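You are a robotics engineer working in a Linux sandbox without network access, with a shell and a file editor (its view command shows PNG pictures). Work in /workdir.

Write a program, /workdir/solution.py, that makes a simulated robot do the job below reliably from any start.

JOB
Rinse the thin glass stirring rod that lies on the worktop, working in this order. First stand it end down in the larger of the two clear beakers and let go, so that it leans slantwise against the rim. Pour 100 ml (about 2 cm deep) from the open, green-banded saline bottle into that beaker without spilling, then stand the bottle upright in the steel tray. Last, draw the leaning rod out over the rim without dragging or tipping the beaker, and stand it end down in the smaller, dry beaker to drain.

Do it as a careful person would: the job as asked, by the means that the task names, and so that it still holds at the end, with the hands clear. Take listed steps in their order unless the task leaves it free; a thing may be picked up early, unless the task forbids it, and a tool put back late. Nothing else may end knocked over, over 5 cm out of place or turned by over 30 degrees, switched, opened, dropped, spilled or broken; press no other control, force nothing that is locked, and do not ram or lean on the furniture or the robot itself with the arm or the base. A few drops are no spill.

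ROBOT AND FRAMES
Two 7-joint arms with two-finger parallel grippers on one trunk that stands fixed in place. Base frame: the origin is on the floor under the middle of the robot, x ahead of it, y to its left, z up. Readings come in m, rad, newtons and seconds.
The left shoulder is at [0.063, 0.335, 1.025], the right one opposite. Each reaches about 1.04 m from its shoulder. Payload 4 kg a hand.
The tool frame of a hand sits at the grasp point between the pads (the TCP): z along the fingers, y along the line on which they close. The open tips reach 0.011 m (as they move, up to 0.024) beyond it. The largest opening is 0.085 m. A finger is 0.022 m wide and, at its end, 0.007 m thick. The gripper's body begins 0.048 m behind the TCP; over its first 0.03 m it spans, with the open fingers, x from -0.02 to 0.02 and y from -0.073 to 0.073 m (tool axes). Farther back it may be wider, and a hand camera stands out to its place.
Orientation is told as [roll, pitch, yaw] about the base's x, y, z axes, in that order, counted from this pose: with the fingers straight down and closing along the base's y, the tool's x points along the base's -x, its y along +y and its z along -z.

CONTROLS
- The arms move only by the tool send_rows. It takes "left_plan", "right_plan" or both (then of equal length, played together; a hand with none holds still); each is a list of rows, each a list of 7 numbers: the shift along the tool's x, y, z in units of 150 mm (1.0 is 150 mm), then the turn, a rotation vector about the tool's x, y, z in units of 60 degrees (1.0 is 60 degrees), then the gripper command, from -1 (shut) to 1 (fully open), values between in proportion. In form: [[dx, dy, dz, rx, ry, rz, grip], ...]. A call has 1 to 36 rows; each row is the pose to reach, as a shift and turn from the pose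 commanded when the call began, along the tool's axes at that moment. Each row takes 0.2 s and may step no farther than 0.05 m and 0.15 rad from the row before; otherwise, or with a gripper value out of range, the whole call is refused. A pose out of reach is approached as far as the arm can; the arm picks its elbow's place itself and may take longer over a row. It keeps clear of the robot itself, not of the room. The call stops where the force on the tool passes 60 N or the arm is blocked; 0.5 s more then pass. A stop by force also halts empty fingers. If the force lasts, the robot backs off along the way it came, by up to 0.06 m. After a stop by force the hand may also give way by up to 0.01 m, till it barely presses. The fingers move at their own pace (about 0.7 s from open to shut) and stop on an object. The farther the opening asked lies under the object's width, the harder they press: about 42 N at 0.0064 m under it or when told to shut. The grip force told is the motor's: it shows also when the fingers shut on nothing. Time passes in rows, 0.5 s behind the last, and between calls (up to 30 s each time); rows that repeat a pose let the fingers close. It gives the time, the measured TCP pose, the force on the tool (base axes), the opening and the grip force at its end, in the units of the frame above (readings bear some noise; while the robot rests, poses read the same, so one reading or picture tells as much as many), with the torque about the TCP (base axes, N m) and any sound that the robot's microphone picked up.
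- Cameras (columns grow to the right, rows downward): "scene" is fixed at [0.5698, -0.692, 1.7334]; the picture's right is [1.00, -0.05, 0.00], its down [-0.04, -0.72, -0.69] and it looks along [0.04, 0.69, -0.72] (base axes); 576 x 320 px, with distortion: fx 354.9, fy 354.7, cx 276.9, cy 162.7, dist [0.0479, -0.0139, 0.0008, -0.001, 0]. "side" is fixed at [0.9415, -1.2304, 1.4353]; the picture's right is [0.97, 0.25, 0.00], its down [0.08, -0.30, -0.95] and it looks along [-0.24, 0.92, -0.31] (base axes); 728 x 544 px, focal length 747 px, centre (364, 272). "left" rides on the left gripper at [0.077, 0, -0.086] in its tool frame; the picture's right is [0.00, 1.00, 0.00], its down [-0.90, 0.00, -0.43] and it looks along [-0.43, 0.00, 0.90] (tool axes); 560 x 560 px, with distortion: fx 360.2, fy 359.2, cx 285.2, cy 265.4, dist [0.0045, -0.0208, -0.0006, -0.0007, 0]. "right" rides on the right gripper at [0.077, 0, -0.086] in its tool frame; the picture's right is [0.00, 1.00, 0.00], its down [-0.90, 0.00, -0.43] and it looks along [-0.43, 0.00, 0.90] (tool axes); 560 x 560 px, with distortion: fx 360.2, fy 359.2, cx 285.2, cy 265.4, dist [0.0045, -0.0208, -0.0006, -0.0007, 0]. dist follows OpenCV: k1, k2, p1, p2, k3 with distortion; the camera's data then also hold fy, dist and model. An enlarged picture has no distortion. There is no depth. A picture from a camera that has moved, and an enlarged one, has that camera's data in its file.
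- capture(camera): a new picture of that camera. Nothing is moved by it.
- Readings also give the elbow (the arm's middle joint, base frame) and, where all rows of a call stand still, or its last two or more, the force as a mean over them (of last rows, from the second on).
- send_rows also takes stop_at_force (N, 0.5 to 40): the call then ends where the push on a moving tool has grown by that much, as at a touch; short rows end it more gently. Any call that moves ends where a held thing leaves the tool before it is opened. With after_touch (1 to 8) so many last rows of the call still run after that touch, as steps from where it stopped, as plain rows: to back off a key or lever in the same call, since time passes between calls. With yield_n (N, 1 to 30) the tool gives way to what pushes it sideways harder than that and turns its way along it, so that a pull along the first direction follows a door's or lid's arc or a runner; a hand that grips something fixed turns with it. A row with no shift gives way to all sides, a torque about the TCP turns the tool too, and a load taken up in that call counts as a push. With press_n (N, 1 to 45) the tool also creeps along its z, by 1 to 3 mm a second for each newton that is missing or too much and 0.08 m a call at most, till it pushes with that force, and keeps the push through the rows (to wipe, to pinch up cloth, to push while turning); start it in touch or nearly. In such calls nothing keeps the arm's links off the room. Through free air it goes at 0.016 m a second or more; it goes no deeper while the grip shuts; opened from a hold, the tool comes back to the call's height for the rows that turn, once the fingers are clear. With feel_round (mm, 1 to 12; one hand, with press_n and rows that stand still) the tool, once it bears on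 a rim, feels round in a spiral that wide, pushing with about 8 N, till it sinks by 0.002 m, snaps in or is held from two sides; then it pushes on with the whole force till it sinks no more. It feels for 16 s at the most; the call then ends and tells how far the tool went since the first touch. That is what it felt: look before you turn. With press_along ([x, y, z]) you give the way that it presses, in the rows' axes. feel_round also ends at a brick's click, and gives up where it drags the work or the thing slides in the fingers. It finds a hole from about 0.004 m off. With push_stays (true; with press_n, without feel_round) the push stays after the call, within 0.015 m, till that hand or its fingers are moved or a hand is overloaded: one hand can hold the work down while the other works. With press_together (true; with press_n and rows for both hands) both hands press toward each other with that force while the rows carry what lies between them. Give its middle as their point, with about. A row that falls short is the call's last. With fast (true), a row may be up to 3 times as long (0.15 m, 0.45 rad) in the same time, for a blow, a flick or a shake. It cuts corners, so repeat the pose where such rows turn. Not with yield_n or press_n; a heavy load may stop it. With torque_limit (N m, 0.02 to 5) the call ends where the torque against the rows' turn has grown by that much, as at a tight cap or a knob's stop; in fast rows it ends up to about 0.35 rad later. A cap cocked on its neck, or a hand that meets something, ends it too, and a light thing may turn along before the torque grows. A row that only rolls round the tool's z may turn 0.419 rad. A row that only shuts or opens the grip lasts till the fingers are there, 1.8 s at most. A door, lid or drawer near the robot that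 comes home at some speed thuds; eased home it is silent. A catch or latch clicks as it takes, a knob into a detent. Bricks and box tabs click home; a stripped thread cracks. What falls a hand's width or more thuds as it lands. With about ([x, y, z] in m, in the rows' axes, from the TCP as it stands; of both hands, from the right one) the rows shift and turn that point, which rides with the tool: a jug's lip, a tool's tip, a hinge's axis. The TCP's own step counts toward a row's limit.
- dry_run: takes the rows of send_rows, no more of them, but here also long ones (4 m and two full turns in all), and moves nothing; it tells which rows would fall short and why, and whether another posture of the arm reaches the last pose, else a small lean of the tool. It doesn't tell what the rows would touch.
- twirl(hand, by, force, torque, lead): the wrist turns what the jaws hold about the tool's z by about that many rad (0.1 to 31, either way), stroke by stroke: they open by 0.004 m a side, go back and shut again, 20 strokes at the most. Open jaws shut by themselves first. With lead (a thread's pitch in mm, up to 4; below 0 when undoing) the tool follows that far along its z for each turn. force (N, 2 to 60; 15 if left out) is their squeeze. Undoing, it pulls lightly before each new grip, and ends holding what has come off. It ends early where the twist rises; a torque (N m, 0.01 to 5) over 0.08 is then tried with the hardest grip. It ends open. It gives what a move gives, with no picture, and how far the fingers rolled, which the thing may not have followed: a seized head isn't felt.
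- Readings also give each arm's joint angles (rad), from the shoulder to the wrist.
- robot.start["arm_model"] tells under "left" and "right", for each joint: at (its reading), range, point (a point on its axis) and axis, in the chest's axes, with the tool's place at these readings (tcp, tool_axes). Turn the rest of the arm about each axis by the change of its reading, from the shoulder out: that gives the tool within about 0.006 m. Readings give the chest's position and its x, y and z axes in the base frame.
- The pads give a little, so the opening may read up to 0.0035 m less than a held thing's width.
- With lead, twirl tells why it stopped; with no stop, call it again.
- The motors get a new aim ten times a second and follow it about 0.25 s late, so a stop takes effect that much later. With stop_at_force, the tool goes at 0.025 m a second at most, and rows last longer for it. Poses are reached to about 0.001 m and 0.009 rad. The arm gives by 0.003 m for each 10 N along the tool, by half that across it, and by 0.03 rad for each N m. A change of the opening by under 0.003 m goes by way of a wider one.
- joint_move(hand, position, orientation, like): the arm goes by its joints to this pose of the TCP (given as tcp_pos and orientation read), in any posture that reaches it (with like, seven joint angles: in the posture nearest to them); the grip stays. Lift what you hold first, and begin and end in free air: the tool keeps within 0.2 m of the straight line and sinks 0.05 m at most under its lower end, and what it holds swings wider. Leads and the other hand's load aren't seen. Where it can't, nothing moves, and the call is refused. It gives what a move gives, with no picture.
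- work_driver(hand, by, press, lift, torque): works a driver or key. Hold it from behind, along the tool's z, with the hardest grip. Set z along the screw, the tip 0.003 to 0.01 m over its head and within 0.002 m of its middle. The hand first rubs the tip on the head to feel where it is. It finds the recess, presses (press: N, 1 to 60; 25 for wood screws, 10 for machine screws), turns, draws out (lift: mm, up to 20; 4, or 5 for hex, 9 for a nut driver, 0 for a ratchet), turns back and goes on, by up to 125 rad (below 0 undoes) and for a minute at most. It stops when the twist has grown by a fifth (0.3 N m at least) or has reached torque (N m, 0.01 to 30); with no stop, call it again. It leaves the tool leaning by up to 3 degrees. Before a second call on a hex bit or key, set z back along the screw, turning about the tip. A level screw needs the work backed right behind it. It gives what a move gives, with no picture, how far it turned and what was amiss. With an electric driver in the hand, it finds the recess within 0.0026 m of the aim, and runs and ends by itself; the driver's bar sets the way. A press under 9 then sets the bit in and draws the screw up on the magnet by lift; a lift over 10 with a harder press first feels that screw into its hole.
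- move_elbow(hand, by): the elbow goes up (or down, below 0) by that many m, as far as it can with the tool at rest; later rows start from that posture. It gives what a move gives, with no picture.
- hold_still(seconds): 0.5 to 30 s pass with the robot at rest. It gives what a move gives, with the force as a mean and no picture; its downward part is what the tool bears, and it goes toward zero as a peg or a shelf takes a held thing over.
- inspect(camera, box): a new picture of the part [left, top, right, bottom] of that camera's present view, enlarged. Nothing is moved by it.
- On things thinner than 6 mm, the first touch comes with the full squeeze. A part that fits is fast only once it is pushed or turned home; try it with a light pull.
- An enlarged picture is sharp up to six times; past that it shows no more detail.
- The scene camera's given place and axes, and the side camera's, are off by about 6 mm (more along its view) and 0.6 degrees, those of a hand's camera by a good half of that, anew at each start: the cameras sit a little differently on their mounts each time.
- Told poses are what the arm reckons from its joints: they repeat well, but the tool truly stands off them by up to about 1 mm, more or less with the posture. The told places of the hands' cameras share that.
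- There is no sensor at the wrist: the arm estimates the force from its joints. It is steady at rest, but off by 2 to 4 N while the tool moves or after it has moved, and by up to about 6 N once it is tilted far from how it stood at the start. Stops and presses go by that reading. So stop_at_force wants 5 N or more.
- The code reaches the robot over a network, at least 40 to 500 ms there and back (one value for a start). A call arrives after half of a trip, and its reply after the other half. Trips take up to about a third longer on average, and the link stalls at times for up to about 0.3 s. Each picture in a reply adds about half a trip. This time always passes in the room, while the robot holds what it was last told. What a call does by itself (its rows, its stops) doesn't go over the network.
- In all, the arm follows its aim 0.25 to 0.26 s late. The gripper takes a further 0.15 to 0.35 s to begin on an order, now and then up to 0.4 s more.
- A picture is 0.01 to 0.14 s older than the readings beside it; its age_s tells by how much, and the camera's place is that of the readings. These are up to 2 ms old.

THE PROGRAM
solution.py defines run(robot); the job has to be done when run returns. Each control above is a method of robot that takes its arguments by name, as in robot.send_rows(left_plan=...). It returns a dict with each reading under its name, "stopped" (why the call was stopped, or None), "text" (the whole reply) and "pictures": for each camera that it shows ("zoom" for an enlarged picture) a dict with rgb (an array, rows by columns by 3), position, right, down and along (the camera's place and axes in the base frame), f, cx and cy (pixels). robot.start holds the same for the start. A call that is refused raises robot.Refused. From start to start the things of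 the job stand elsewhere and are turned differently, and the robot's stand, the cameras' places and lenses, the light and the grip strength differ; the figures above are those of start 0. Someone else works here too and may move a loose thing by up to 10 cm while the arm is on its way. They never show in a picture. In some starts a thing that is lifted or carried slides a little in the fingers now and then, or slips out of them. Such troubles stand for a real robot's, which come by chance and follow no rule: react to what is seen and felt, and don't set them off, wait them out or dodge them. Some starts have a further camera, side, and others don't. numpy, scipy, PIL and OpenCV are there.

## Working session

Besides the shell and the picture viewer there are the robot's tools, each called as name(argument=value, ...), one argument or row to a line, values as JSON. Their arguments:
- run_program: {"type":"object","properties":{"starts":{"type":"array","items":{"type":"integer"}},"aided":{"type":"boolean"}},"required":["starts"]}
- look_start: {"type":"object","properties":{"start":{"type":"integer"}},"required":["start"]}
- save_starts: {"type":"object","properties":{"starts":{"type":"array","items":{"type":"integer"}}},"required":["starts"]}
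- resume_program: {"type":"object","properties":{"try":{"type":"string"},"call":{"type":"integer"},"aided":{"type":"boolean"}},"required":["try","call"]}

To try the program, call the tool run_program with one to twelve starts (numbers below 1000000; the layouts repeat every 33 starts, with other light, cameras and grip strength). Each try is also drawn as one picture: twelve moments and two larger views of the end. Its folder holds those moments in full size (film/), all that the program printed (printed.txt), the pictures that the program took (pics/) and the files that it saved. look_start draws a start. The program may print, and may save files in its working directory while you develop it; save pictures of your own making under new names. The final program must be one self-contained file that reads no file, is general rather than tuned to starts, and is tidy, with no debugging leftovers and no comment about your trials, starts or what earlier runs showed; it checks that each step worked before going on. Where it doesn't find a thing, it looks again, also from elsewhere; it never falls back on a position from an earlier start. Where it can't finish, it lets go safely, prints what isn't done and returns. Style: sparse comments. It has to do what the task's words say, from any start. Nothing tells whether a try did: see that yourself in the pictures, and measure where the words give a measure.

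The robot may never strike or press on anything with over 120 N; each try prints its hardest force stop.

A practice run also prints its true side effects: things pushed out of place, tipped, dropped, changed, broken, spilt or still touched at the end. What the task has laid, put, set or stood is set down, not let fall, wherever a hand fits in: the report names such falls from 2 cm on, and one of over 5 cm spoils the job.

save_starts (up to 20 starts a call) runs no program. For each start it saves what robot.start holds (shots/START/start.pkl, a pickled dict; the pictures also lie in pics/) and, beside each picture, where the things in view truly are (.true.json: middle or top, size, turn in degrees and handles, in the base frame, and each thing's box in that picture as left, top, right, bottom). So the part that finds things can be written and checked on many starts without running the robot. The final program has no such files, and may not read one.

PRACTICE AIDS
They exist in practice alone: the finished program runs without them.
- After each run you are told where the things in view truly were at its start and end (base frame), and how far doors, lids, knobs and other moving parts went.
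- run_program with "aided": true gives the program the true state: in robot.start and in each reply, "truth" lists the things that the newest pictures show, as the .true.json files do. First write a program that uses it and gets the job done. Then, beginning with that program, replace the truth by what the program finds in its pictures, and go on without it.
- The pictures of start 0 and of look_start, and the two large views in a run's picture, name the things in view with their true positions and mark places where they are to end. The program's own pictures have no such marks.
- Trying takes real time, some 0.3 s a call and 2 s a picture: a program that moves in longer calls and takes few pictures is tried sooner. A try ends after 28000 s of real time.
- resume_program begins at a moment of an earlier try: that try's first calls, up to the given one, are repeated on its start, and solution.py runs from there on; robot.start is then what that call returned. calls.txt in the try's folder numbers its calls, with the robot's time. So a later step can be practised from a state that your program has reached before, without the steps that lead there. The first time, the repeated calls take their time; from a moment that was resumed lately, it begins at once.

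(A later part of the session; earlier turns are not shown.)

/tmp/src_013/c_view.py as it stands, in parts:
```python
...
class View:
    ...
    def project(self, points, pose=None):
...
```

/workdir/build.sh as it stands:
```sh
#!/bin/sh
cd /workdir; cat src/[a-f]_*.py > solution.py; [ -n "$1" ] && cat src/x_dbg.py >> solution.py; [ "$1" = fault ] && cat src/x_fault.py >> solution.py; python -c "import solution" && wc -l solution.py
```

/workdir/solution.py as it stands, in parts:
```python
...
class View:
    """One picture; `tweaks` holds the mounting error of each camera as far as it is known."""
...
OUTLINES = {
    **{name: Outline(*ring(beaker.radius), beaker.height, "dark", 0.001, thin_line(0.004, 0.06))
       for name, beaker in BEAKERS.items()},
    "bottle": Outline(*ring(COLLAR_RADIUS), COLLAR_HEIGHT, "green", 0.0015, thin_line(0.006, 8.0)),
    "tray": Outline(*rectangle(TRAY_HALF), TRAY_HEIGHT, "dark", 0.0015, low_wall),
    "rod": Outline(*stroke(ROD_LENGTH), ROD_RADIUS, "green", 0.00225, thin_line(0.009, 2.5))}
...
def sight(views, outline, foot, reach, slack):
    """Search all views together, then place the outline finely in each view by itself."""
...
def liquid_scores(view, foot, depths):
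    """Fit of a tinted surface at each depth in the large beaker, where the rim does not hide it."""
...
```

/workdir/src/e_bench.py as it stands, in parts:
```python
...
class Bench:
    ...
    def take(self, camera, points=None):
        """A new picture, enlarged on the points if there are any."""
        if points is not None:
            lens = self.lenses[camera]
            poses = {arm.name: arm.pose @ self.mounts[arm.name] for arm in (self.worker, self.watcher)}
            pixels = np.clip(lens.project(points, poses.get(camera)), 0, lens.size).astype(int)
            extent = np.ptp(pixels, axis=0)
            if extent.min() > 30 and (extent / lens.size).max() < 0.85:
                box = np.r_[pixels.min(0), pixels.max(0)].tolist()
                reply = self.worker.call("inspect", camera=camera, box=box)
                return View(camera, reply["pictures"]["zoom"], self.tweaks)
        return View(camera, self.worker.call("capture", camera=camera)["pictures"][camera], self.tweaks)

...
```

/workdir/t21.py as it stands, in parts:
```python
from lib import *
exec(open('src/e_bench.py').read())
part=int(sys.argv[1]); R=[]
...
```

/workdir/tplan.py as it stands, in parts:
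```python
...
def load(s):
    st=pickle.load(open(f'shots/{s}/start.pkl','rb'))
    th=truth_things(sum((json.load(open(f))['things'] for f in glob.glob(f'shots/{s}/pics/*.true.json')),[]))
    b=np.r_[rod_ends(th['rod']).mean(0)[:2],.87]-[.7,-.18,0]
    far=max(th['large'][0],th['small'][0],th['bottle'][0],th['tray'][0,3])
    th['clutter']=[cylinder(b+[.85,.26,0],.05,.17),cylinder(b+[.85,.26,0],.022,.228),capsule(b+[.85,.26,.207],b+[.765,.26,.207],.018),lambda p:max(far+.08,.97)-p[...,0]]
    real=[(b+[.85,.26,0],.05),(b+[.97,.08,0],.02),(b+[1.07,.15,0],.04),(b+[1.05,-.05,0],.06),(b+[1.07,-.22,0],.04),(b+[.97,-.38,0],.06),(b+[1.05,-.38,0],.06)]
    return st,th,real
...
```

View /workdir/v/a.png

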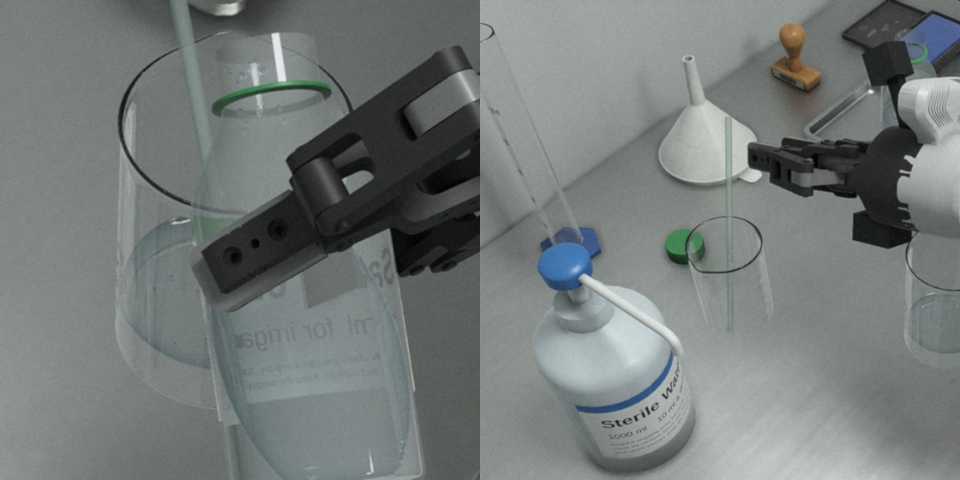

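run_program(
  starts=[20011,20012,20013,20014,20015,20016,20017,20018,20019,20020,20021],
)

```text
start 20011: the program ran to its end; ended at 358 s after 160 calls; force stops 0; side effects: none; picture: runs/019_start20011/film.png
truly, at the start (base frame, m): glass stirring rod middle [0.7, -0.13, 0.873], turned 180.0 degrees; waste beaker middle [0.786, 0.06, 0.927], turned -10.0 degrees; saline bottle middle [0.659, 0.205, 0.941], turned -117.0 degrees; spare steel tray top [0.817, -0.164, 0.873], turned -68.0 degrees; lab beaker middle [0.885, 0.173, 0.917], turned -123.0 degrees
truly, at the end (base frame, m): glass stirring rod middle [0.882, 0.147, 0.96], turned -40.0 degrees; waste beaker middle [0.786, 0.06, 0.927], turned -9.0 degrees; saline bottle middle [0.83, -0.158, 0.945], turned -117.0 degrees; spare steel tray top [0.817, -0.164, 0.873], turned -68.0 degrees; lab beaker middle [0.885, 0.173, 0.917], turned -123.0 degrees; water dispenser pump middle [0.837, 0.31, 1.075], slid to -0.0 (shut 0.0, open 0.024); water dispenser bottle middle [0.85, 0.31, 0.958], turned 180.0 degrees; bottle cap middle [0.97, 0.13, 0.878], turned -180.0 degrees; measuring cylinder middle [1.07, 0.2, 0.995], turned -180.0 degrees; funnel middle [1.05, 0.0, 0.932], turned 180.0 degrees; spare steel tray middle [0.817, -0.164, 0.879], turned -68.0 degrees
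truly, parts that move: water dispenser pump slides from 0 (shut) to 24 (open) mm: -0 at the start, -0 to -0 on the way, -0 at the end; right checking bench door turns from 0 (shut) to 108 (open) degrees: 0 at the start, 0 to 0 on the way, 0 at the end
In the beaker: 58 ml
In the beaker: 89 ml
In the beaker: 98 ml
Done

start 20012: the program ran to its end; ended at 367 s after 172 calls; force stops 0; side effects: none; picture: runs/019_start20012/film.png
truly, at the start (base frame, m): glass stirring rod middle [0.65, -0.18, 0.873], turned 180.0 degrees; waste beaker middle [0.64, 0.011, 0.927], turned 76.0 degrees; saline bottle middle [0.675, 0.269, 0.941], turned -20.0 degrees; spare steel tray top [0.746, -0.313, 0.873], turned -86.0 degrees; lab beaker middle [0.832, 0.113, 0.917], turned -171.0 degrees
truly, at the end (base frame, m): glass stirring rod middle [0.844, 0.092, 0.96], turned -1.0 degrees; waste beaker middle [0.64, 0.011, 0.927], turned 76.0 degrees; saline bottle middle [0.746, -0.313, 0.945], turned -76.0 degrees; spare steel tray top [0.746, -0.313, 0.873], turned -86.0 degrees; lab beaker middle [0.832, 0.113, 0.917], turned -171.0 degrees; water dispenser pump middle [0.787, 0.26, 1.075], slid to -0.0 (shut 0.0, open 0.024); water dispenser bottle middle [0.8, 0.26, 0.958], turned 180.0 degrees; bottle cap middle [0.92, 0.08, 0.878], turned 180.0 degrees; measuring cylinder middle [1.02, 0.15, 0.995], turned 180.0 degrees; funnel middle [1.0, -0.05, 0.932], turned 180.0 degrees
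truly, parts that move: water dispenser pump slides from 0 (shut) to 24 (open) mm: -0 at the start, -0 to -0 on the way, -0 at the end; right checking bench door turns from 0 (shut) to 108 (open) degrees: 0 at the start, 0 to 0 on the way, 0 at the end; dial turns from 0 (shut) to 355 (open) degrees: 0 at the start, 0 to 0 on the way, 0 at the end
In the beaker: 73 ml
In the beaker: 67 ml
In the beaker: 97 ml
Done

start 20013: the program ran to its end; ended at 344 s after 155 calls; force stops 0; side effects: none; picture: runs/019_start20013/film.png
truly, at the start (base frame, m): glass stirring rod middle [0.65, -0.13, 0.873], turned 180.0 degrees; waste beaker middle [0.637, 0.141, 0.927], turned -175.0 degrees; saline bottle middle [0.61, 0.033, 0.941], turned -16.0 degrees; spare steel tray top [0.826, -0.126, 0.873], turned 90.0 degrees; lab beaker middle [0.8, 0.181, 0.917], turned 119.0 degrees
truly, at the end (base frame, m): glass stirring rod middle [0.819, 0.167, 0.959], turned 25.0 degrees; waste beaker middle [0.637, 0.141, 0.927], turned -175.0 degrees; saline bottle middle [0.825, -0.125, 0.945], turned -56.0 degrees; spare steel tray top [0.826, -0.126, 0.873], turned 90.0 degrees; lab beaker middle [0.8, 0.181, 0.917], turned 119.0 degrees; water dispenser pump middle [0.787, 0.31, 1.075], slid to -0.0 (shut 0.0, open 0.024); water dispenser bottle middle [0.8, 0.31, 0.958], turned 180.0 degrees; bottle cap middle [0.92, 0.13, 0.878], turned 180.0 degrees; measuring cylinder middle [1.02, 0.2, 0.995], turned 180.0 degrees; funnel middle [1.0, 0.0, 0.932], turned 180.0 degrees; spare steel tray middle [0.826, -0.126, 0.879], turned 90.0 degrees
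truly, parts that move: water dispenser pump slides from 0 (shut) to 24 (open) mm: -0 at the start, -0 to -0 on the way, -0 at the end; right checking bench door turns from 0 (shut) to 108 (open) degrees: 0 at the start, 0 to 0 on the way, 0 at the end
In the beaker: 55 ml
In the beaker: 90 ml
In the beaker: 102 ml
Done

start 20014: the program ran to its end; ended at 296 s after 155 calls; force stops 0; side effects: none; picture: runs/019_start20014/film.png
truly, at the start (base frame, m): glass stirring rod middle [0.7, -0.13, 0.873], turned 180.0 degrees; waste beaker middle [0.627, 0.005, 0.927], turned -67.0 degrees; saline bottle middle [0.889, 0.007, 0.941], turned -58.0 degrees; spare steel tray top [0.843, -0.298, 0.873], turned -99.0 degrees; lab beaker middle [0.864, 0.138, 0.917], turned -56.0 degrees
truly, at the end (base frame, m): glass stirring rod middle [0.867, 0.112, 0.959], turned -19.0 degrees; waste beaker middle [0.627, 0.004, 0.927], turned -68.0 degrees; saline bottle middle [0.842, -0.299, 0.945], turned -58.0 degrees; spare steel tray top [0.843, -0.298, 0.873], turned -99.0 degrees; lab beaker middle [0.864, 0.138, 0.917], turned -56.0 degrees; water dispenser pump middle [0.837, 0.31, 1.075], slid to -0.0 (shut 0.0, open 0.024); water dispenser bottle middle [0.85, 0.31, 0.958], turned 180.0 degrees; bottle cap middle [0.97, 0.13, 0.878], turned 180.0 degrees; measuring cylinder middle [1.07, 0.2, 0.995], turned 180.0 degrees; funnel middle [1.05, 0.0, 0.932], turned 180.0 degrees
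truly, parts that move: water dispenser pump slides from 0 (shut) to 24 (open) mm: -0 at the start, -0 to -0 on the way, -0 at the end; right checking bench door turns from 0 (shut) to 108 (open) degrees: 0 at the start, 0 to 0 on the way, 0 at the end; dial turns from 0 (shut) to 355 (open) degrees: 0 at the start, 0 to 0 on the way, 0 at the end
In the beaker: 56 ml
In the beaker: 93 ml
In the beaker: 101 ml
Done

start 20015: the program ran to its end; ended at 430 s after 190 calls; force stops 0; side effects: none; picture: runs/019_start20015/film.png
truly, at the start (base frame, m): glass stirring rod middle [0.7, -0.13, 0.873], turned 180.0 degrees; waste beaker middle [0.815, -0.01, 0.927], turned 11.0 degrees; saline bottle middle [0.644, 0.277, 0.941], turned 104.0 degrees; spare steel tray top [0.844, -0.196, 0.873], turned 96.0 degrees; lab beaker middle [0.849, 0.127, 0.917], turned 123.0 degrees
truly, at the end (base frame, m): glass stirring rod middle [0.844, 0.153, 0.959], turned -132.0 degrees; waste beaker middle [0.815, -0.01, 0.927], turned 12.0 degrees; saline bottle middle [0.846, -0.193, 0.945], turned 104.0 degrees; spare steel tray top [0.844, -0.196, 0.873], turned 96.0 degrees; lab beaker middle [0.849, 0.127, 0.917], turned 123.0 degrees; water dispenser pump middle [0.837, 0.31, 1.075], slid to -0.0 (shut 0.0, open 0.024); water dispenser bottle middle [0.85, 0.31, 0.958], turned 180.0 degrees; bottle cap middle [0.97, 0.13, 0.878], turned 180.0 degrees; measuring cylinder middle [1.07, 0.2, 0.995], turned 180.0 degrees; funnel middle [1.05, 0.0, 0.932], turned 180.0 degrees
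truly, parts that move: water dispenser pump slides from 0 (shut) to 24 (open) mm: -0 at the start, -0 to -0 on the way, -0 at the end; right checking bench door turns from 0 (shut) to 108 (open) degrees: 0 at the start, 0 to 0 on the way, 0 at the end
Could not lean the rod in the large beaker: the right arm stopped: stopped in row 18 (right hand): the held thing left the tool; the commanded pose is now the measured one
Could not lean the rod in the large beaker: there is no clear way to the rod
In the beaker: 47 ml
In the beaker: 94 ml
Could not stand the bottle in the tray: the tray was not seen
Done

start 20016: the program ran to its end; ended at 331 s after 172 calls; force stops 0; side effects: none; picture: runs/019_start20016/film.png
truly, at the start (base frame, m): glass stirring rod middle [0.65, -0.13, 0.873], turned 180.0 degrees; waste beaker middle [0.763, -0.02, 0.927], turned 114.0 degrees; saline bottle middle [0.59, 0.172, 0.941], turned -49.0 degrees; spare steel tray top [0.859, -0.182, 0.873], turned 5.0 degrees; lab beaker middle [0.826, 0.13, 0.917], turned 14.0 degrees
truly, at the end (base frame, m): glass stirring rod middle [0.822, 0.155, 0.959], turned 34.0 degrees; waste beaker middle [0.763, -0.02, 0.927], turned 114.0 degrees; saline bottle middle [0.856, -0.18, 0.945], turned -43.0 degrees; spare steel tray top [0.859, -0.182, 0.873], turned 5.0 degrees; lab beaker middle [0.826, 0.13, 0.917], turned 14.0 degrees; water dispenser pump middle [0.787, 0.31, 1.075], slid to -0.0 (shut 0.0, open 0.024); water dispenser bottle middle [0.8, 0.31, 0.958], turned 180.0 degrees; bottle cap middle [0.92, 0.13, 0.878], turned 180.0 degrees; measuring cylinder middle [1.02, 0.2, 0.995], turned 180.0 degrees; funnel middle [1.0, 0.0, 0.932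], turned 180.0 degrees
truly, parts that move: water dispenser pump slides from 0 (shut) to 24 (open) mm: -0 at the start, -0 to -0 on the way, -0 at the end; right checking bench door turns from 0 (shut) to 108 (open) degrees: 0 at the start, 0 to 0 on the way, 0 at the end
In the beaker: 55 ml
In the beaker: 86 ml
In the beaker: 93 ml
In the beaker: 102 ml
Done

start 20017: the program ran to its end; ended at 272 s after 155 calls; force stops 0; side effects: none; picture: runs/019_start20017/film.png
truly, at the start (base frame, m): glass stirring rod middle [0.65, -0.13, 0.873], turned 180.0 degrees; waste beaker middle [0.748, 0.044, 0.927], turned 164.0 degrees; saline bottle middle [0.558, 0.357, 0.941], turned -164.0 degrees; spare steel tray top [0.778, -0.192, 0.873], turned 178.0 degrees; lab beaker middle [0.792, 0.163, 0.917], turned -146.0 degrees
truly, at the end (base frame, m): glass stirring rod middle [0.802, 0.14, 0.959], turned 13.0 degrees; waste beaker middle [0.748, 0.044, 0.927], turned 164.0 degrees; saline bottle middle [0.774, -0.191, 0.945], turned -174.0 degrees; spare steel tray top [0.778, -0.192, 0.873], turned 178.0 degrees; lab beaker middle [0.792, 0.163, 0.917], turned -146.0 degrees; water dispenser pump middle [0.787, 0.31, 1.075], slid to -0.0 (shut 0.0, open 0.024); water dispenser bottle middle [0.8, 0.31, 0.958], turned 180.0 degrees; bottle cap middle [0.92, 0.13, 0.878], turned 180.0 degrees; measuring cylinder middle [1.02, 0.2, 0.995], turned 180.0 degrees; funnel middle [1.0, 0.0, 0.932], turned 180.0 degrees; spare steel tray middle [0.778, -0.192, 0.879], turned 178.0 degrees
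truly, parts that move: water dispenser pump slides from 0 (shut) to 24 (open) mm: -0 at the start, -0 to -0 on the way, -0 at the end; right checking bench door turns from 0 (shut) to 108 (open) degrees: 0 at the start, 0 to 0 on the way, 0 at the end
In the beaker: 58 ml
In the beaker: 87 ml
In the beaker: 98 ml
Done

start 20018: the program ran to its end; ended at 327 s after 155 calls; force stops 0; side effects: none; picture: runs/019_start20018/film.png
truly, at the start (base frame, m): glass stirring rod middle [0.65, -0.13, 0.873], turned 180.0 degrees; waste beaker middle [0.825, 0.028, 0.927], turned -117.0 degrees; saline bottle middle [0.621, 0.333, 0.941], turned -75.0 degrees; spare steel tray top [0.85, -0.172, 0.873], turned -90.0 degrees; lab beaker middle [0.902, 0.209, 0.917], turned -92.0 degrees
truly, at the end (base frame, m): glass stirring rod middle [0.889, 0.186, 0.959], turned -27.0 degrees; waste beaker middle [0.826, 0.026, 0.927], turned -118.0 degrees; saline bottle middle [0.848, -0.171, 0.945], turned -75.0 degrees; spare steel tray top [0.85, -0.172, 0.873], turned -90.0 degrees; lab beaker middle [0.902, 0.209, 0.917], turned -92.0 degrees; water dispenser pump middle [0.787, 0.31, 1.075], slid to -0.0 (shut 0.0, open 0.024); water dispenser bottle middle [0.8, 0.31, 0.958], turned 180.0 degrees; measuring cylinder middle [1.02, 0.2, 0.995], turned 180.0 degrees; bottle cap middle [0.92, 0.13, 0.878], turned 180.0 degrees; funnel middle [1.0, 0.0, 0.932], turned 180.0 degrees; spare steel tray middle [0.85, -0.172, 0.879], turned -90.0 degrees
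truly, parts that move: water dispenser pump slides from 0 (shut) to 24 (open) mm: -0 at the start, -0 to -0 on the way, -0 at the end; right checking bench door turns from 0 (shut) to 108 (open) degrees: 0 at the start, 0 to 0 on the way, 0 at the end
In the beaker: 55 ml
In the beaker: 88 ml
In the beaker: 99 ml
Done

start 20019: the program ran to its end; ended at 454 s after 237 calls; force stops 0; side effects: none; picture: runs/019_start20019/film.png
truly, at the start (base frame, m): glass stirring rod middle [0.65, -0.13, 0.873], turned 180.0 degrees; waste beaker middle [0.763, -0.001, 0.927], turned 32.0 degrees; saline bottle middle [0.584, 0.009, 0.941], turned 33.0 degrees; spare steel tray top [0.797, -0.296, 0.873], turned -86.0 degrees; lab beaker middle [0.786, 0.172, 0.917], turned -64.0 degrees
truly, at the end (base frame, m): glass stirring rod middle [0.8, 0.15, 0.959], turned -1.0 degrees; waste beaker middle [0.763, -0.001, 0.927], turned 32.0 degrees; saline bottle middle [0.797, -0.298, 0.945], turned 5.0 degrees; spare steel tray top [0.797, -0.296, 0.873], turned -86.0 degrees; lab beaker middle [0.786, 0.172, 0.917], turned -64.0 degrees; water dispenser pump middle [0.787, 0.31, 1.075], slid to -0.0 (shut 0.0, open 0.024); water dispenser bottle middle [0.8, 0.31, 0.958], turned 180.0 degrees; bottle cap middle [0.92, 0.13, 0.878], turned 180.0 degrees; measuring cylinder middle [1.02, 0.2, 0.995], turned 180.0 degrees; funnel middle [1.0, 0.0, 0.932], turned 180.0 degrees
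truly, parts that move: water dispenser pump slides from 0 (shut) to 24 (open) mm: -0 at the start, -0 to -0 on the way, -0 at the end; right checking bench door turns from 0 (shut) to 108 (open) degrees: 0 at the start, 0 to 0 on the way, 0 at the end; dial turns from 0 (shut) to 355 (open) degrees: 0 at the start, 0 to 0 on the way, 0 at the end
Could not pour the saline: the bottle slid in the fingers
In the beaker: 49 ml
In the beaker: 89 ml
In the beaker: 97 ml
Could not stand the bottle in the tray: the tray was not seen
Could not stand the bottle in the tray: the tray was not seen
Could not stand the bottle in the tray: the tray was not seen
Done

start 20020: the program ran to its end; ended at 335 s after 155 calls; force stops 0; side effects: none; picture: runs/019_start20020/film.png
truly, at the start (base frame, m): glass stirring rod middle [0.65, -0.18, 0.873], turned 180.0 degrees; waste beaker middle [0.625, 0.018, 0.927], turned 83.0 degrees; saline bottle middle [0.694, 0.263, 0.941], turned -178.0 degrees; spare steel tray top [0.85, -0.222, 0.873], turned -90.0 degrees; lab beaker middle [0.794, 0.082, 0.917], turned -38.0 degrees
truly, at the end (base frame, m): glass stirring rod middle [0.8, 0.057, 0.96], turned -30.0 degrees; waste beaker middle [0.625, 0.018, 0.927], turned 82.0 degrees; saline bottle middle [0.851, -0.221, 0.945], turned -169.0 degrees; spare steel tray top [0.85, -0.222, 0.873], turned -90.0 degrees; lab beaker middle [0.794, 0.082, 0.917], turned -38.0 degrees; water dispenser pump middle [0.787, 0.26, 1.075], slid to -0.0 (shut 0.0, open 0.024); water dispenser bottle middle [0.8, 0.26, 0.958], turned 180.0 degrees; bottle cap middle [0.92, 0.08, 0.878], turned 180.0 degrees; measuring cylinder middle [1.02, 0.15, 0.995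], turned 180.0 degrees; funnel middle [1.0, -0.05, 0.932], turned 180.0 degrees; spare steel tray middle [0.85, -0.222, 0.879], turned -90.0 degrees
truly, parts that move: water dispenser pump slides from 0 (shut) to 24 (open) mm: -0 at the start, -0 to -0 on the way, -0 at the end; right checking bench door turns from 0 (shut) to 108 (open) degrees: 0 at the start, 0 to 0 on the way, 0 at the end
In the beaker: 57 ml
In the beaker: 87 ml
In the beaker: 99 ml
Done

start 20021: the program ran to its end; ended at 367 s after 167 calls; force stops 0; side effects: none; picture: runs/019_start20021/film.png
truly, at the start (base frame, m): glass stirring rod middle [0.7, -0.18, 0.873], turned 180.0 degrees; waste beaker middle [0.741, 0.001, 0.927], turned 7.0 degrees; saline bottle middle [0.672, 0.257, 0.941], turned 13.0 degrees; spare steel tray top [0.833, -0.2, 0.873], turned -170.0 degrees; lab beaker middle [0.84, 0.125, 0.917], turned -132.0 degrees
truly, at the end (base frame, m): glass stirring rod middle [0.857, 0.107, 0.959], turned -9.0 degrees; waste beaker middle [0.741, 0.001, 0.927], turned 8.0 degrees; saline bottle middle [0.829, -0.2, 0.945], turned 22.0 degrees; spare steel tray top [0.833, -0.2, 0.873], turned -170.0 degrees; lab beaker middle [0.84, 0.125, 0.917], turned -132.0 degrees; water dispenser pump middle [0.837, 0.26, 1.075], slid to -0.0 (shut 0.0, open 0.024); water dispenser bottle middle [0.85, 0.26, 0.958], turned 180.0 degrees; bottle cap middle [0.97, 0.08, 0.878], turned 180.0 degrees; measuring cylinder middle [1.07, 0.15, 0.995], turned 180.0 degrees; funnel middle [1.05, -0.05, 0.932], turned 180.0 degrees; spare steel tray middle [0.833, -0.2, 0.879], turned -170.0 degrees
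truly, parts that move: water dispenser pump slides from 0 (shut) to 24 (open) mm: -0 at the start, -0 to -0 on the way, -0 at the end; right checking bench door turns from 0 (shut) to 108 (open) degrees: 0 at the start, 0 to 0 on the way, 0 at the end
In the beaker: 58 ml
In the beaker: 81 ml
In the beaker: 93 ml
In the beaker: 97 ml
Done
```

```bash
cd /workdir && python - <<'E'
import glob,cv2,json,numpy as np
import solution as S
d='runs/019_start20012'
calls=[l.split() for l in open(d+'/calls.txt')]
calls=[c for c in calls if c and c[0].isdigit()]
ends=[i for i,c in enumerate(calls) if c[3]=='hold_still' and calls[i-2][3]=='hold_still']
z=sorted(glob.glob(d+'/pics/*_zoom.png'))
rows=[]
depths=np.arange(0,.055,.0002)
for e in ends:
    k=sum(c[3]=='inspect' for c in calls[:e])
    n=int(z[k].split('/')[-1][:3])
    fs=glob.glob(d+'/pics/%03d_*.png'%(n-1))+z[k:k+2]
    row=[]
    for f in fs:
        p=json.load(open(f[:-3]+'json')); p['rgb']=cv2.imread(f)[:,:,::-1]
        v=S.View('c',p,{'c':np.zeros(6)})
        s=S.sight([v],S.OUTLINES['large'],np.array([.64,.011,.87]),0.02,0.003)[0]
        q=S.liquid_scores(v,s.place,depths)
        print(f[-14:],round(s.score,2),s.place.round(3),'max',q.max().round(2),'ml',round(depths[q.argmax()]*np.pi*.039**2*1e6),'width',np.ptp(depths[q>.8*q.max()]).round(4) if q.max()>0 else None)
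        im=cv2.imread(f); row.append(cv2.resize(im,(int(im.shape[1]*360/im.shape[0]),360)))
    rows.append(np.hstack(row))
cv2.imwrite('v/a.png',np.vstack(rows))
E
```

```text
/100_right.png 0.28 [0.641 0.015 0.87 ] max 0.33 ml 61 width 0.0108
s/101_zoom.png 0.5 [0.637 0.009 0.87 ] max 0.34 ml 50 width 0.0068
s/104_zoom.png 0.4 [0.637 0.009 0.87 ] max 0.33 ml 53 width 0.0074
/113_right.png 0.3 [0.641 0.015 0.87 ] max 0.35 ml 67 width 0.0104
s/114_zoom.png 0.54 [0.637 0.008 0.87 ] max 0.36 ml 65 width 0.0068
s/118_zoom.png 0.49 [0.637 0.01  0.87 ] max 0.05 ml 262 width 0.0004
/135_right.png 0.3 [0.641 0.015 0.87 ] max 0.36 ml 96 width 0.0098
s/136_zoom.png 0.55 [0.636 0.008 0.87 ] max 0.39 ml 97 width 0.0068
s/140_zoom.png 0.51 [0.637 0.01  0.87 ] max 0.08 ml 262 width 0.0008
```

View /workdir/v/a.png

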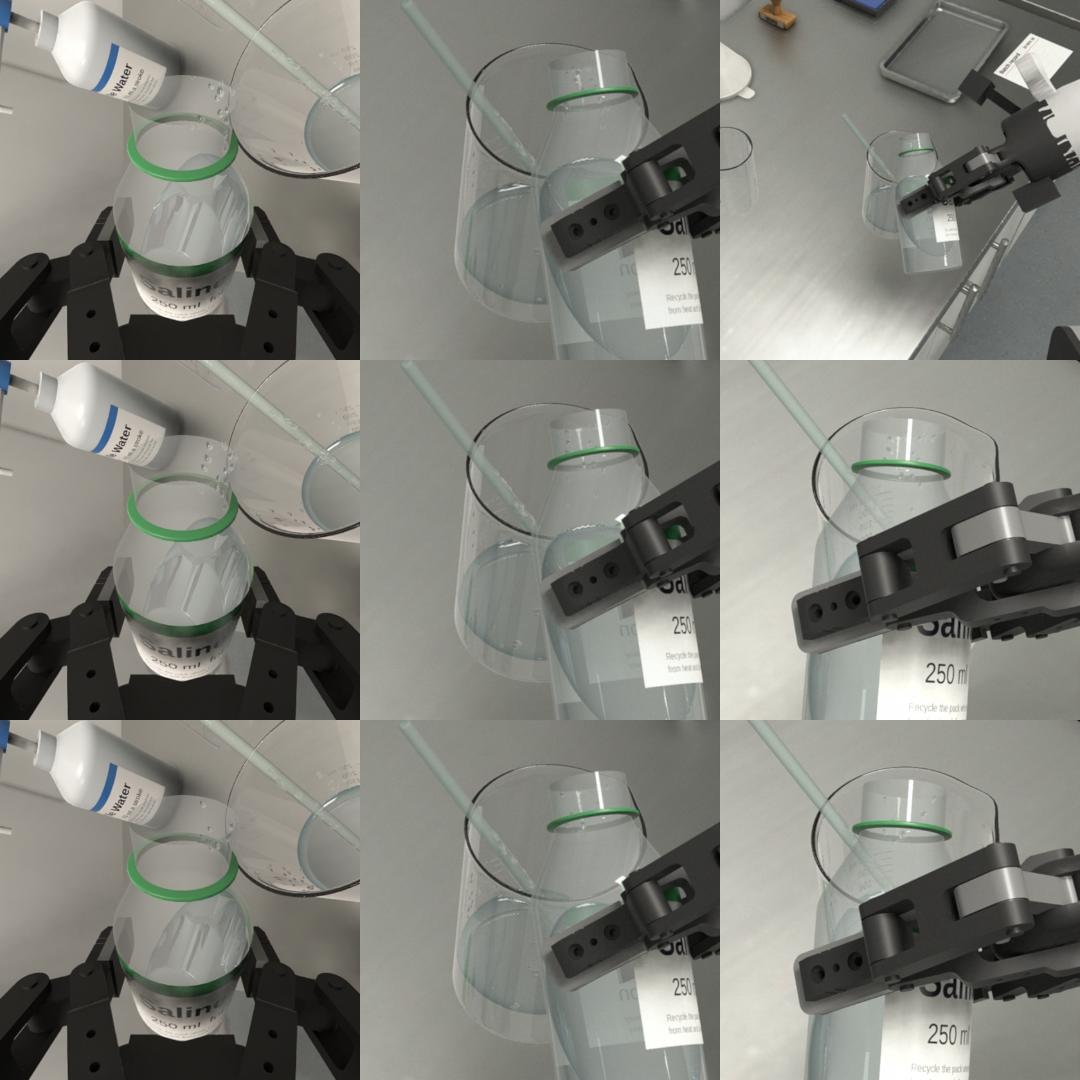

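```bash
cd /workdir && sed -n 70,112p runs/019_start20012/calls.txt | awk '{printf "%s:%s ", $1,$4}'; echo; ls runs/019_start20012/pics/*.png | xargs -n1 basename | tr '\n' ' '; python - <<'E'
import glob,cv2,json,numpy as np
import solution as S
d='runs/019_start20012'
depths=np.arange(0,.055,.0002)
ims=[]
print()
for f in sorted(glob.glob(d+'/pics/*.png')):
    n=int(f.split('/')[-1][:3])
    if 100<=n<=146:
        p=json.load(open(f[:-3]+'json')); p['rgb']=cv2.imread(f)[:,:,::-1]
        v=S.View('c',p,{'c':np.zeros(6)})
        s=S.sight([v],S.OUTLINES['large'],np.array([.64,.011,.87]),0.01,0.003)[0]
        q=S.liquid_scores(v,s.place,depths)
        print(f[-14:],np.round(p['position'],2),round(s.score,2),s.place.round(3),'max',q.max().round(2),'ml',round(depths[q.argmax()]*np.pi*.039**2*1e6),'width',np.ptp(depths[q>.8*q.max()]).round(4) if q.max()>0 else None)
fs=sorted(glob.glob(d+'/pics/*.png'))
sc=[f for f in fs if cv2.imread(f).shape[0]!=560][:4]
print(sc)
cv2.imwrite('v/a.png',np.vstack([np.hstack([cv2.resize(cv2.imread(f),(576,320)) for f in (sc+sc)[i:i+2]]) for i in (0,2)]))
E
```

```text
70:inspect 71:send_rows 72:send_rows 73:capture 74:inspect 75:inspect 76:capture 77:send_rows 78:hold_still 79:send_rows 80:hold_still 81:capture 82:inspect 83:capture 84:capture 85:inspect 86:inspect 87:capture 88:send_rows 89:hold_still 90:send_rows 91:hold_still 92:capture 93:inspect 94:capture 95:joint_move 96:capture 97:inspect 98:capture 99:joint_move 100:capture 101:inspect 102:capture 103:joint_move 104:capture 105:inspect 106:inspect 107:capture 108:send_rows 109:send_rows 110:hold_still 111:send_rows 112:hold_still 
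000_left.png 000_right.png 000_scene.png 000_side.png 003_left.png 006_left.png 008_left.png 011_left.png 014_right.png 017_right.png 019_right.png 020_zoom.png 022_scene.png 023_zoom.png 027_right.png 028_zoom.png 029_zoom.png 032_right.png 033_zoom.png 034_zoom.png 042_right.png 043_zoom.png 044_zoom.png 047_right.png 048_zoom.png 049_zoom.png 050_right.png 051_zoom.png 052_zoom.png 058_right.png 059_zoom.png 060_zoom.png 066_right.png 067_zoom.png 068_zoom.png 070_right.png 071_zoom.png 073_zoom.png 078_right.png 079_right.png 080_zoom.png 081_zoom.png 083_right.png 084_right.png 085_zoom.png 087_zoom.png 090_right.png 091_zoom.png 092_zoom.png 094_right.png 100_right.png 101_zoom.png 102_scene.png 103_right.png 104_zoom.png 105_zoom.png 106_right.png 113_right.png 114_zoom.png 115_scene.png 117_right.png 118_zoom.png 119_scene.png 121_right.png 122_zoom.png 123_scene.png 125_right.png 126_zoom.png 127_zoom.png 128_right.png 135_right.png 136_zoom.png 137_scene.png 139_right.png 140_zoom.png 141_scene.png 143_right.png 144_zoom.png 145_scene.png 148_right.png 149_zoom.png 150_zoom.png 153_right.png 154_right.png 155_zoom.png 156_zoom.png 162_right.png 163_zoom.png 165_zoom.png 169_right.png 170_zoom.png 171_zoom.png 174_right.png 175_zoom.png 176_zoom.png 180_right.png 181_zoom.png 182_zoom.png 185_right.png 186_zoom.png 187_zoom.png 188_right.png 189_zoom.png 190_zoom.png 195_right.png 196_zoom.png 197_zoom.png 
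/100_right.png [ 0.59 -0.01  1.08] 0.28 [0.641 0.015 0.87 ] max 0.33 ml 61 width 0.0108
s/101_zoom.png [0.44 0.44 1.5 ] 0.5 [0.637 0.009 0.87 ] max 0.34 ml 50 width 0.0068
/102_scene.png [ 0.84 -1.41  1.98] 0.36 [ 0.634 -0.006  0.87 ] max 0.3 ml 67 width 0.01
/103_right.png [ 0.59 -0.01  1.08] 0.28 [0.641 0.016 0.87 ] max 0.33 ml 58 width 0.0106
s/104_zoom.png [0.44 0.44 1.5 ] 0.4 [0.637 0.009 0.87 ] max 0.33 ml 53 width 0.0074
s/105_zoom.png [ 0.84 -1.41  1.98] 0.69 [ 0.634 -0.006  0.87 ] max 0.57 ml 58 width 0.0048
/106_right.png [ 0.59 -0.01  1.08] 0.28 [0.641 0.015 0.87 ] max 0.33 ml 59 width 0.0106
/113_right.png [ 0.59 -0.02  1.08] 0.3 [0.641 0.015 0.87 ] max 0.35 ml 67 width 0.0104
s/114_zoom.png [0.44 0.44 1.5 ] 0.54 [0.637 0.008 0.87 ] max 0.36 ml 65 width 0.0068
/115_scene.png [ 0.84 -1.41  1.98] 0.35 [ 0.634 -0.006  0.87 ] max 0.22 ml 93 width 0.0106
/117_right.png [ 0.59 -0.01  1.08] 0.32 [0.642 0.016 0.87 ] max 0.35 ml 77 width 0.0104
s/118_zoom.png [0.42 0.2  1.33] 0.49 [0.637 0.01  0.87 ] max 0.05 ml 262 width 0.0004
/119_scene.png [ 0.84 -1.41  1.98] 0.34 [ 0.634 -0.006  0.87 ] max 0.22 ml 83 width 0.0136
/121_right.png [ 0.59 -0.01  1.08] 0.3 [0.642 0.016 0.87 ] max 0.34 ml 66 width 0.0106
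s/122_zoom.png [0.58 0.36 1.32] 0.37 [0.637 0.008 0.87 ] max 0.55 ml 68 width 0.0054
/123_scene.png [ 0.84 -1.41  1.98] 0.34 [ 0.634 -0.006  0.87 ] max 0.26 ml 94 width 0.0092
/125_right.png [ 0.59 -0.02  1.08] 0.3 [0.642 0.015 0.87 ] max 0.34 ml 66 width 0.0104
s/126_zoom.png [0.44 0.44 1.5 ] 0.44 [0.636 0.008 0.87 ] max 0.35 ml 67 width 0.0072
s/127_zoom.png [ 0.84 -1.41  1.98] 0.7 [ 0.634 -0.006  0.87 ] max 0.58 ml 75 width 0.0048
/128_right.png [ 0.59 -0.01  1.08] 0.31 [0.642 0.016 0.87 ] max 0.34 ml 66 width 0.0104
/135_right.png [ 0.59 -0.02  1.08] 0.3 [0.641 0.015 0.87 ] max 0.36 ml 96 width 0.0098
s/136_zoom.png [0.44 0.44 1.5 ] 0.55 [0.636 0.008 0.87 ] max 0.39 ml 97 width 0.0068
/137_scene.png [ 0.84 -1.41  1.98] 0.33 [ 0.634 -0.006  0.87 ] max 0.25 ml 122 width 0.0118
/139_right.png [ 0.59 -0.02  1.08] 0.3 [0.641 0.016 0.87 ] max 0.36 ml 96 width 0.0096
s/140_zoom.png [0.42 0.2  1.33] 0.51 [0.637 0.01  0.87 ] max 0.08 ml 262 width 0.0008
/141_scene.png [ 0.84 -1.41  1.98] 0.32 [ 0.634 -0.006  0.87 ] max 0.22 ml 102 width 0.0082
/143_right.png [ 0.59 -0.02  1.08] 0.3 [0.641 0.016 0.87 ] max 0.36 ml 95 width 0.0098
s/144_zoom.png [0.58 0.36 1.32] 0.38 [0.638 0.009 0.87 ] max 0.51 ml 95 width 0.0058
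/145_scene.png [ 0.84 -1.41  1.98] 0.34 [ 0.634 -0.006  0.87 ] max 0.3 ml 100 width 0.0064
['runs/019_start20012/pics/000_scene.png', 'runs/019_start20012/pics/000_side.png', 'runs/019_start20012/pics/020_zoom.png', 'runs/019_start20012/pics/022_scene.png']
```

View /workdir/v/a.png

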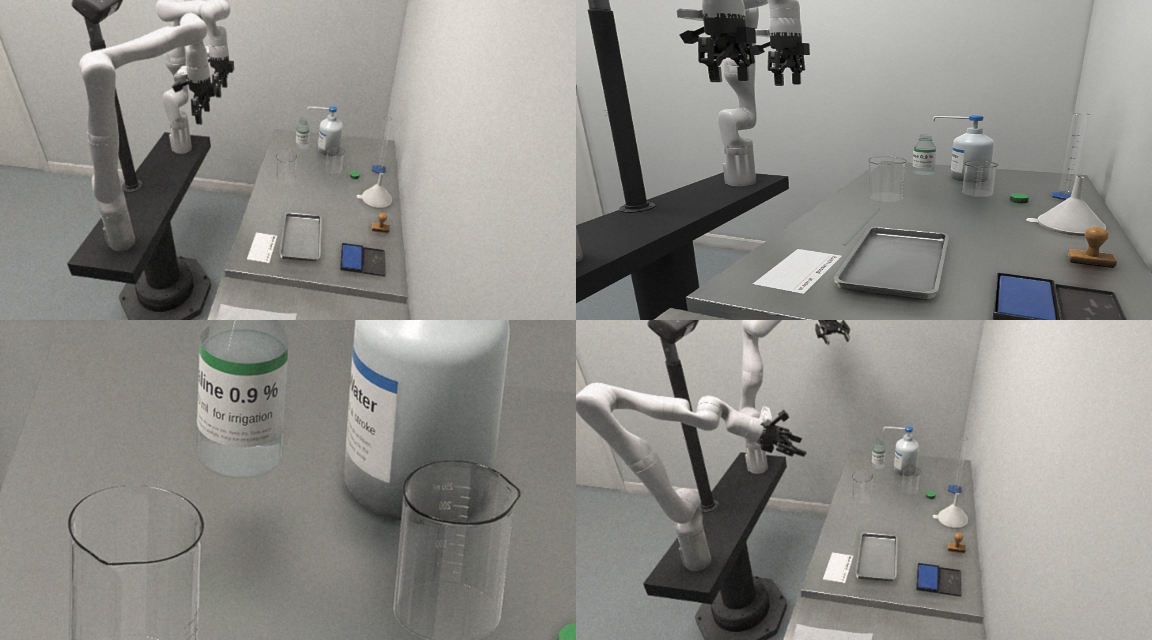

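```bash
cd /workdir && python - <<'E'
p='src/e_bench.py'
s=open(p).read()
old='''            pixels = np.clip(lens.project(points, poses.get(camera)), 0, lens.size).astype(int)
            extent = np.ptp(pixels, axis=0)
            if extent.min() > 30 and (extent / lens.size).max() < 0.85:
                box = np.r_[pixels.min(0), pixels.max(0)].tolist()
'''
new='''            pixels = np.clip(lens.project(points, poses.get(camera)), 0, lens.size)
            half = np.maximum(np.ptp(pixels, axis=0), lens.size / 8) / 2
            middle = np.clip((pixels.min(0) + pixels.max(0)) / 2, half, lens.size - half)
            if (2 * half / lens.size).max() < 0.85:
                box = np.r_[middle - half, middle + half].astype(int).tolist()
'''
assert old in s
open(p,'w').write(s.replace(old,new))
E
./build.sh; awk '{printf "%s:%s:%s ", $1,$2,$4}' runs/019_start20019/calls.txt | cut -c2600-; echo;  ls runs/019_start20019/pics/*.png | xargs -n1 basename | tr '\n' ' ' | cut -c1000-
```

```text
1491 solution.py
nspect 146:302.2:inspect 147:307.1:joint_move 148:307.3:capture 149:307.7:inspect 150:308.1:inspect 151:312.4:joint_move 152:312.6:capture 153:313.0:inspect 154:313.4:inspect 155:319.4:joint_move 156:321.1:hold_still 157:323.0:send_rows 158:323.2:capture 159:323.6:inspect 160:324.0:inspect 161:330.1:joint_move 162:330.3:capture 163:330.7:inspect 164:331.1:inspect 165:336.0:joint_move 166:336.2:capture 167:336.6:inspect 168:337.0:inspect 169:342.1:joint_move 170:343.8:hold_still 171:345.6:send_rows 172:345.9:capture 173:346.2:inspect 174:346.7:inspect 175:353.2:joint_move 176:353.5:capture 177:353.9:inspect 178:354.3:inspect 179:360.0:joint_move 180:360.3:capture 181:360.7:inspect 182:361.1:inspect 183:366.3:joint_move 184:368.0:hold_still 185:369.7:send_rows 186:370.0:capture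 187:370.4:inspect 188:370.8:inspect 189:376.6:send_rows 190:376.8:capture 191:377.5:capture 192:377.9:inspect 193:378.3:inspect 194:384.2:joint_move 195:384.5:capture 196:384.9:inspect 197:385.3:inspect 198:391.6:joint_move 199:392.6:send_rows 200:393.8:send_rows 201:398.1:send_rows 202:400.1:send_rows 203:401.8:send_rows 204:402.0:capture 205:402.4:inspect 206:402.8:inspect 207:408.0:send_rows 208:411.7:joint_move 209:413.9:send_rows 210:414.1:capture 211:414.5:inspect 212:414.9:inspect 213:419.5:send_rows 214:419.8:capture 215:420.2:inspect 216:420.6:inspect 217:425.2:send_rows 218:427.1:send_rows 219:431.2:send_rows 220:431.4:capture 221:431.8:inspect 222:432.2:inspect 223:437.7:send_rows 224:437.9:capture 225:438.3:inspect 226:438.7:inspect 227:439.4:capture 228:439.8:inspect 229:440.2:inspect 230:443.1:send_rows 231:446.0:send_rows 232:447.7:send_rows 233:449.4:send_rows 234:449.7:capture 235:450.0:inspect 236:450.4:inspect 237:453.8:send_rows 

t.png 152_zoom.png 153_zoom.png 156_right.png 157_zoom.png 158_zoom.png 160_right.png 161_zoom.png 162_zoom.png 166_right.png 167_right.png 168_zoom.png 169_zoom.png 171_right.png 172_zoom.png 173_zoom.png 175_right.png 176_zoom.png 177_zoom.png 180_right.png 181_zoom.png 182_zoom.png 186_right.png 187_zoom.png 188_zoom.png 191_right.png 192_zoom.png 193_zoom.png 195_right.png 196_zoom.png 197_zoom.png 201_right.png 202_zoom.png 203_zoom.png 206_right.png 207_zoom.png 208_zoom.png 210_right.png 211_zoom.png 212_zoom.png 216_right.png 217_zoom.png 218_zoom.png 221_right.png 222_right.png 223_zoom.png 224_zoom.png 226_right.png 227_zoom.png 228_zoom.png 236_right.png 237_zoom.png 238_zoom.png 242_right.png 243_zoom.png 244_zoom.png 247_right.png 248_zoom.png 249_zoom.png 253_right.png 254_zoom.png 255_zoom.png 257_right.png 258_zoom.png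 259_zoom.png 260_right.png 261_zoom.png 262_zoom.png 268_right.png 269_zoom.png 270_zoom.png 
```

View /workdir/runs/019_start20015/film.png

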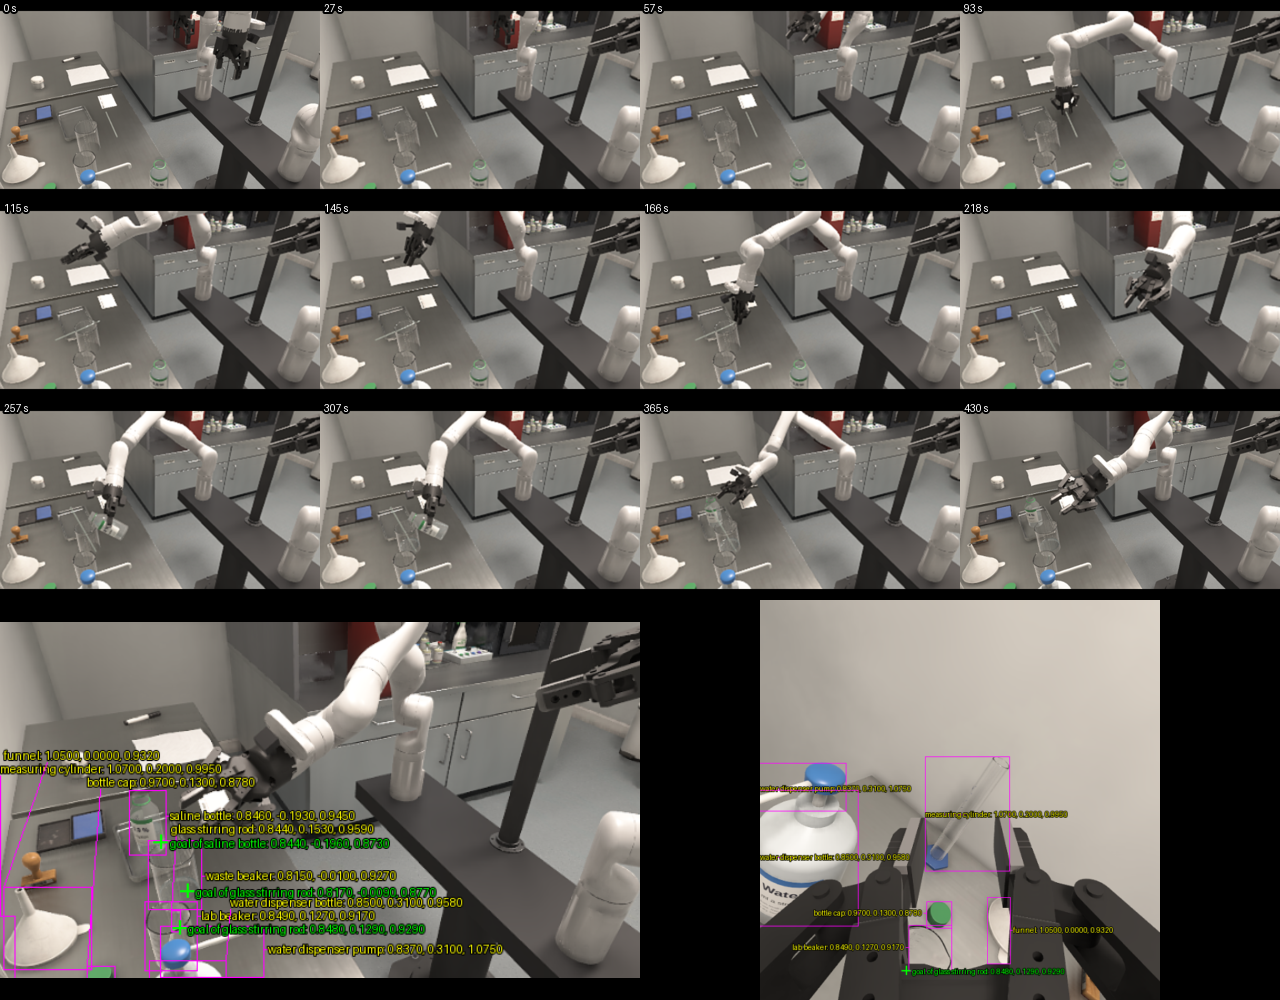

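```bash
cd /workdir && awk '{printf "%s:%s:%s ", $1,$2,$4}' runs/019_start20015/calls.txt | cut -c500-1300; echo; ls runs/019_start20015/pics/*.png | xargs -n1 basename | tr '\n' ' ' | cut -c200-700; python - <<'E'
import glob,cv2,numpy as np
def row(d,ns,h=330):
    out=[]
    for n in ns:
        f=glob.glob(f'runs/{d}/pics/{n:03d}_*.png')[0]; im=cv2.imread(f); im=cv2.resize(im,(int(im.shape[1]*h/im.shape[0]),h),interpolation=cv2.INTER_AREA)
        cv2.putText(im,str(n),(4,22),0,.7,(0,0,255),2); out.append(im)
    return np.hstack(out)
rs=[row('019_start20019',[171,172,173,176]),row('019_start20019',[186,187,188,192]),row('019_start20019',[216,217,218,196])]
w=max(r.shape[1] for r in rs)
cv2.imwrite('v/a.png',np.vstack([np.pad(r,((0,0),(0,w-r.shape[1]),(0,0))) for r in rs]))
E
```

```text
nd_rows 31:100.3:send_rows 32:100.7:capture 33:101.5:inspect 34:102.2:inspect 35:108.9:send_rows 36:110.8:hold_still 37:113.0:send_rows 38:113.4:capture 39:114.1:capture 40:114.8:inspect 41:121.2:hold_still 42:123.4:send_rows 43:123.9:capture 44:124.6:capture 45:125.4:inspect 46:137.8:joint_move 47:139.6:send_rows 48:140.0:capture 49:140.7:inspect 50:141.4:inspect 51:145.0:send_rows 52:148.3:joint_move 53:149.5:send_rows 54:149.9:capture 55:150.6:inspect 56:151.4:inspect 57:156.7:send_rows 58:157.2:capture 59:157.9:inspect 60:158.6:inspect 61:162.9:send_rows 62:165.7:send_rows 63:167.9:send_rows 64:170.0:send_rows 65:170.5:capture 66:171.2:inspect 67:172.0:inspect 68:181.7:send_rows 69:182.2:capture 70:182.9:inspect 71:183.6:inspect 72:184.6:capture 73:185.3:inspect 74:186.0:inspect 75:188.

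g 028_zoom.png 029_zoom.png 032_right.png 033_zoom.png 034_zoom.png 042_right.png 043_zoom.png 044_zoom.png 049_right.png 050_left.png 051_zoom.png 056_right.png 057_left.png 058_zoom.png 062_right.png 063_zoom.png 064_zoom.png 069_right.png 070_zoom.png 071_zoom.png 074_right.png 075_zoom.png 076_zoom.png 082_right.png 083_zoom.png 084_zoom.png 087_right.png 088_zoom.png 089_zoom.png 090_right.png 091_zoom.png 092_zoom.png 098_right.png 099_zoom.png 100_zoom.png 105_right.png 106_zoom.png 107_zo
```

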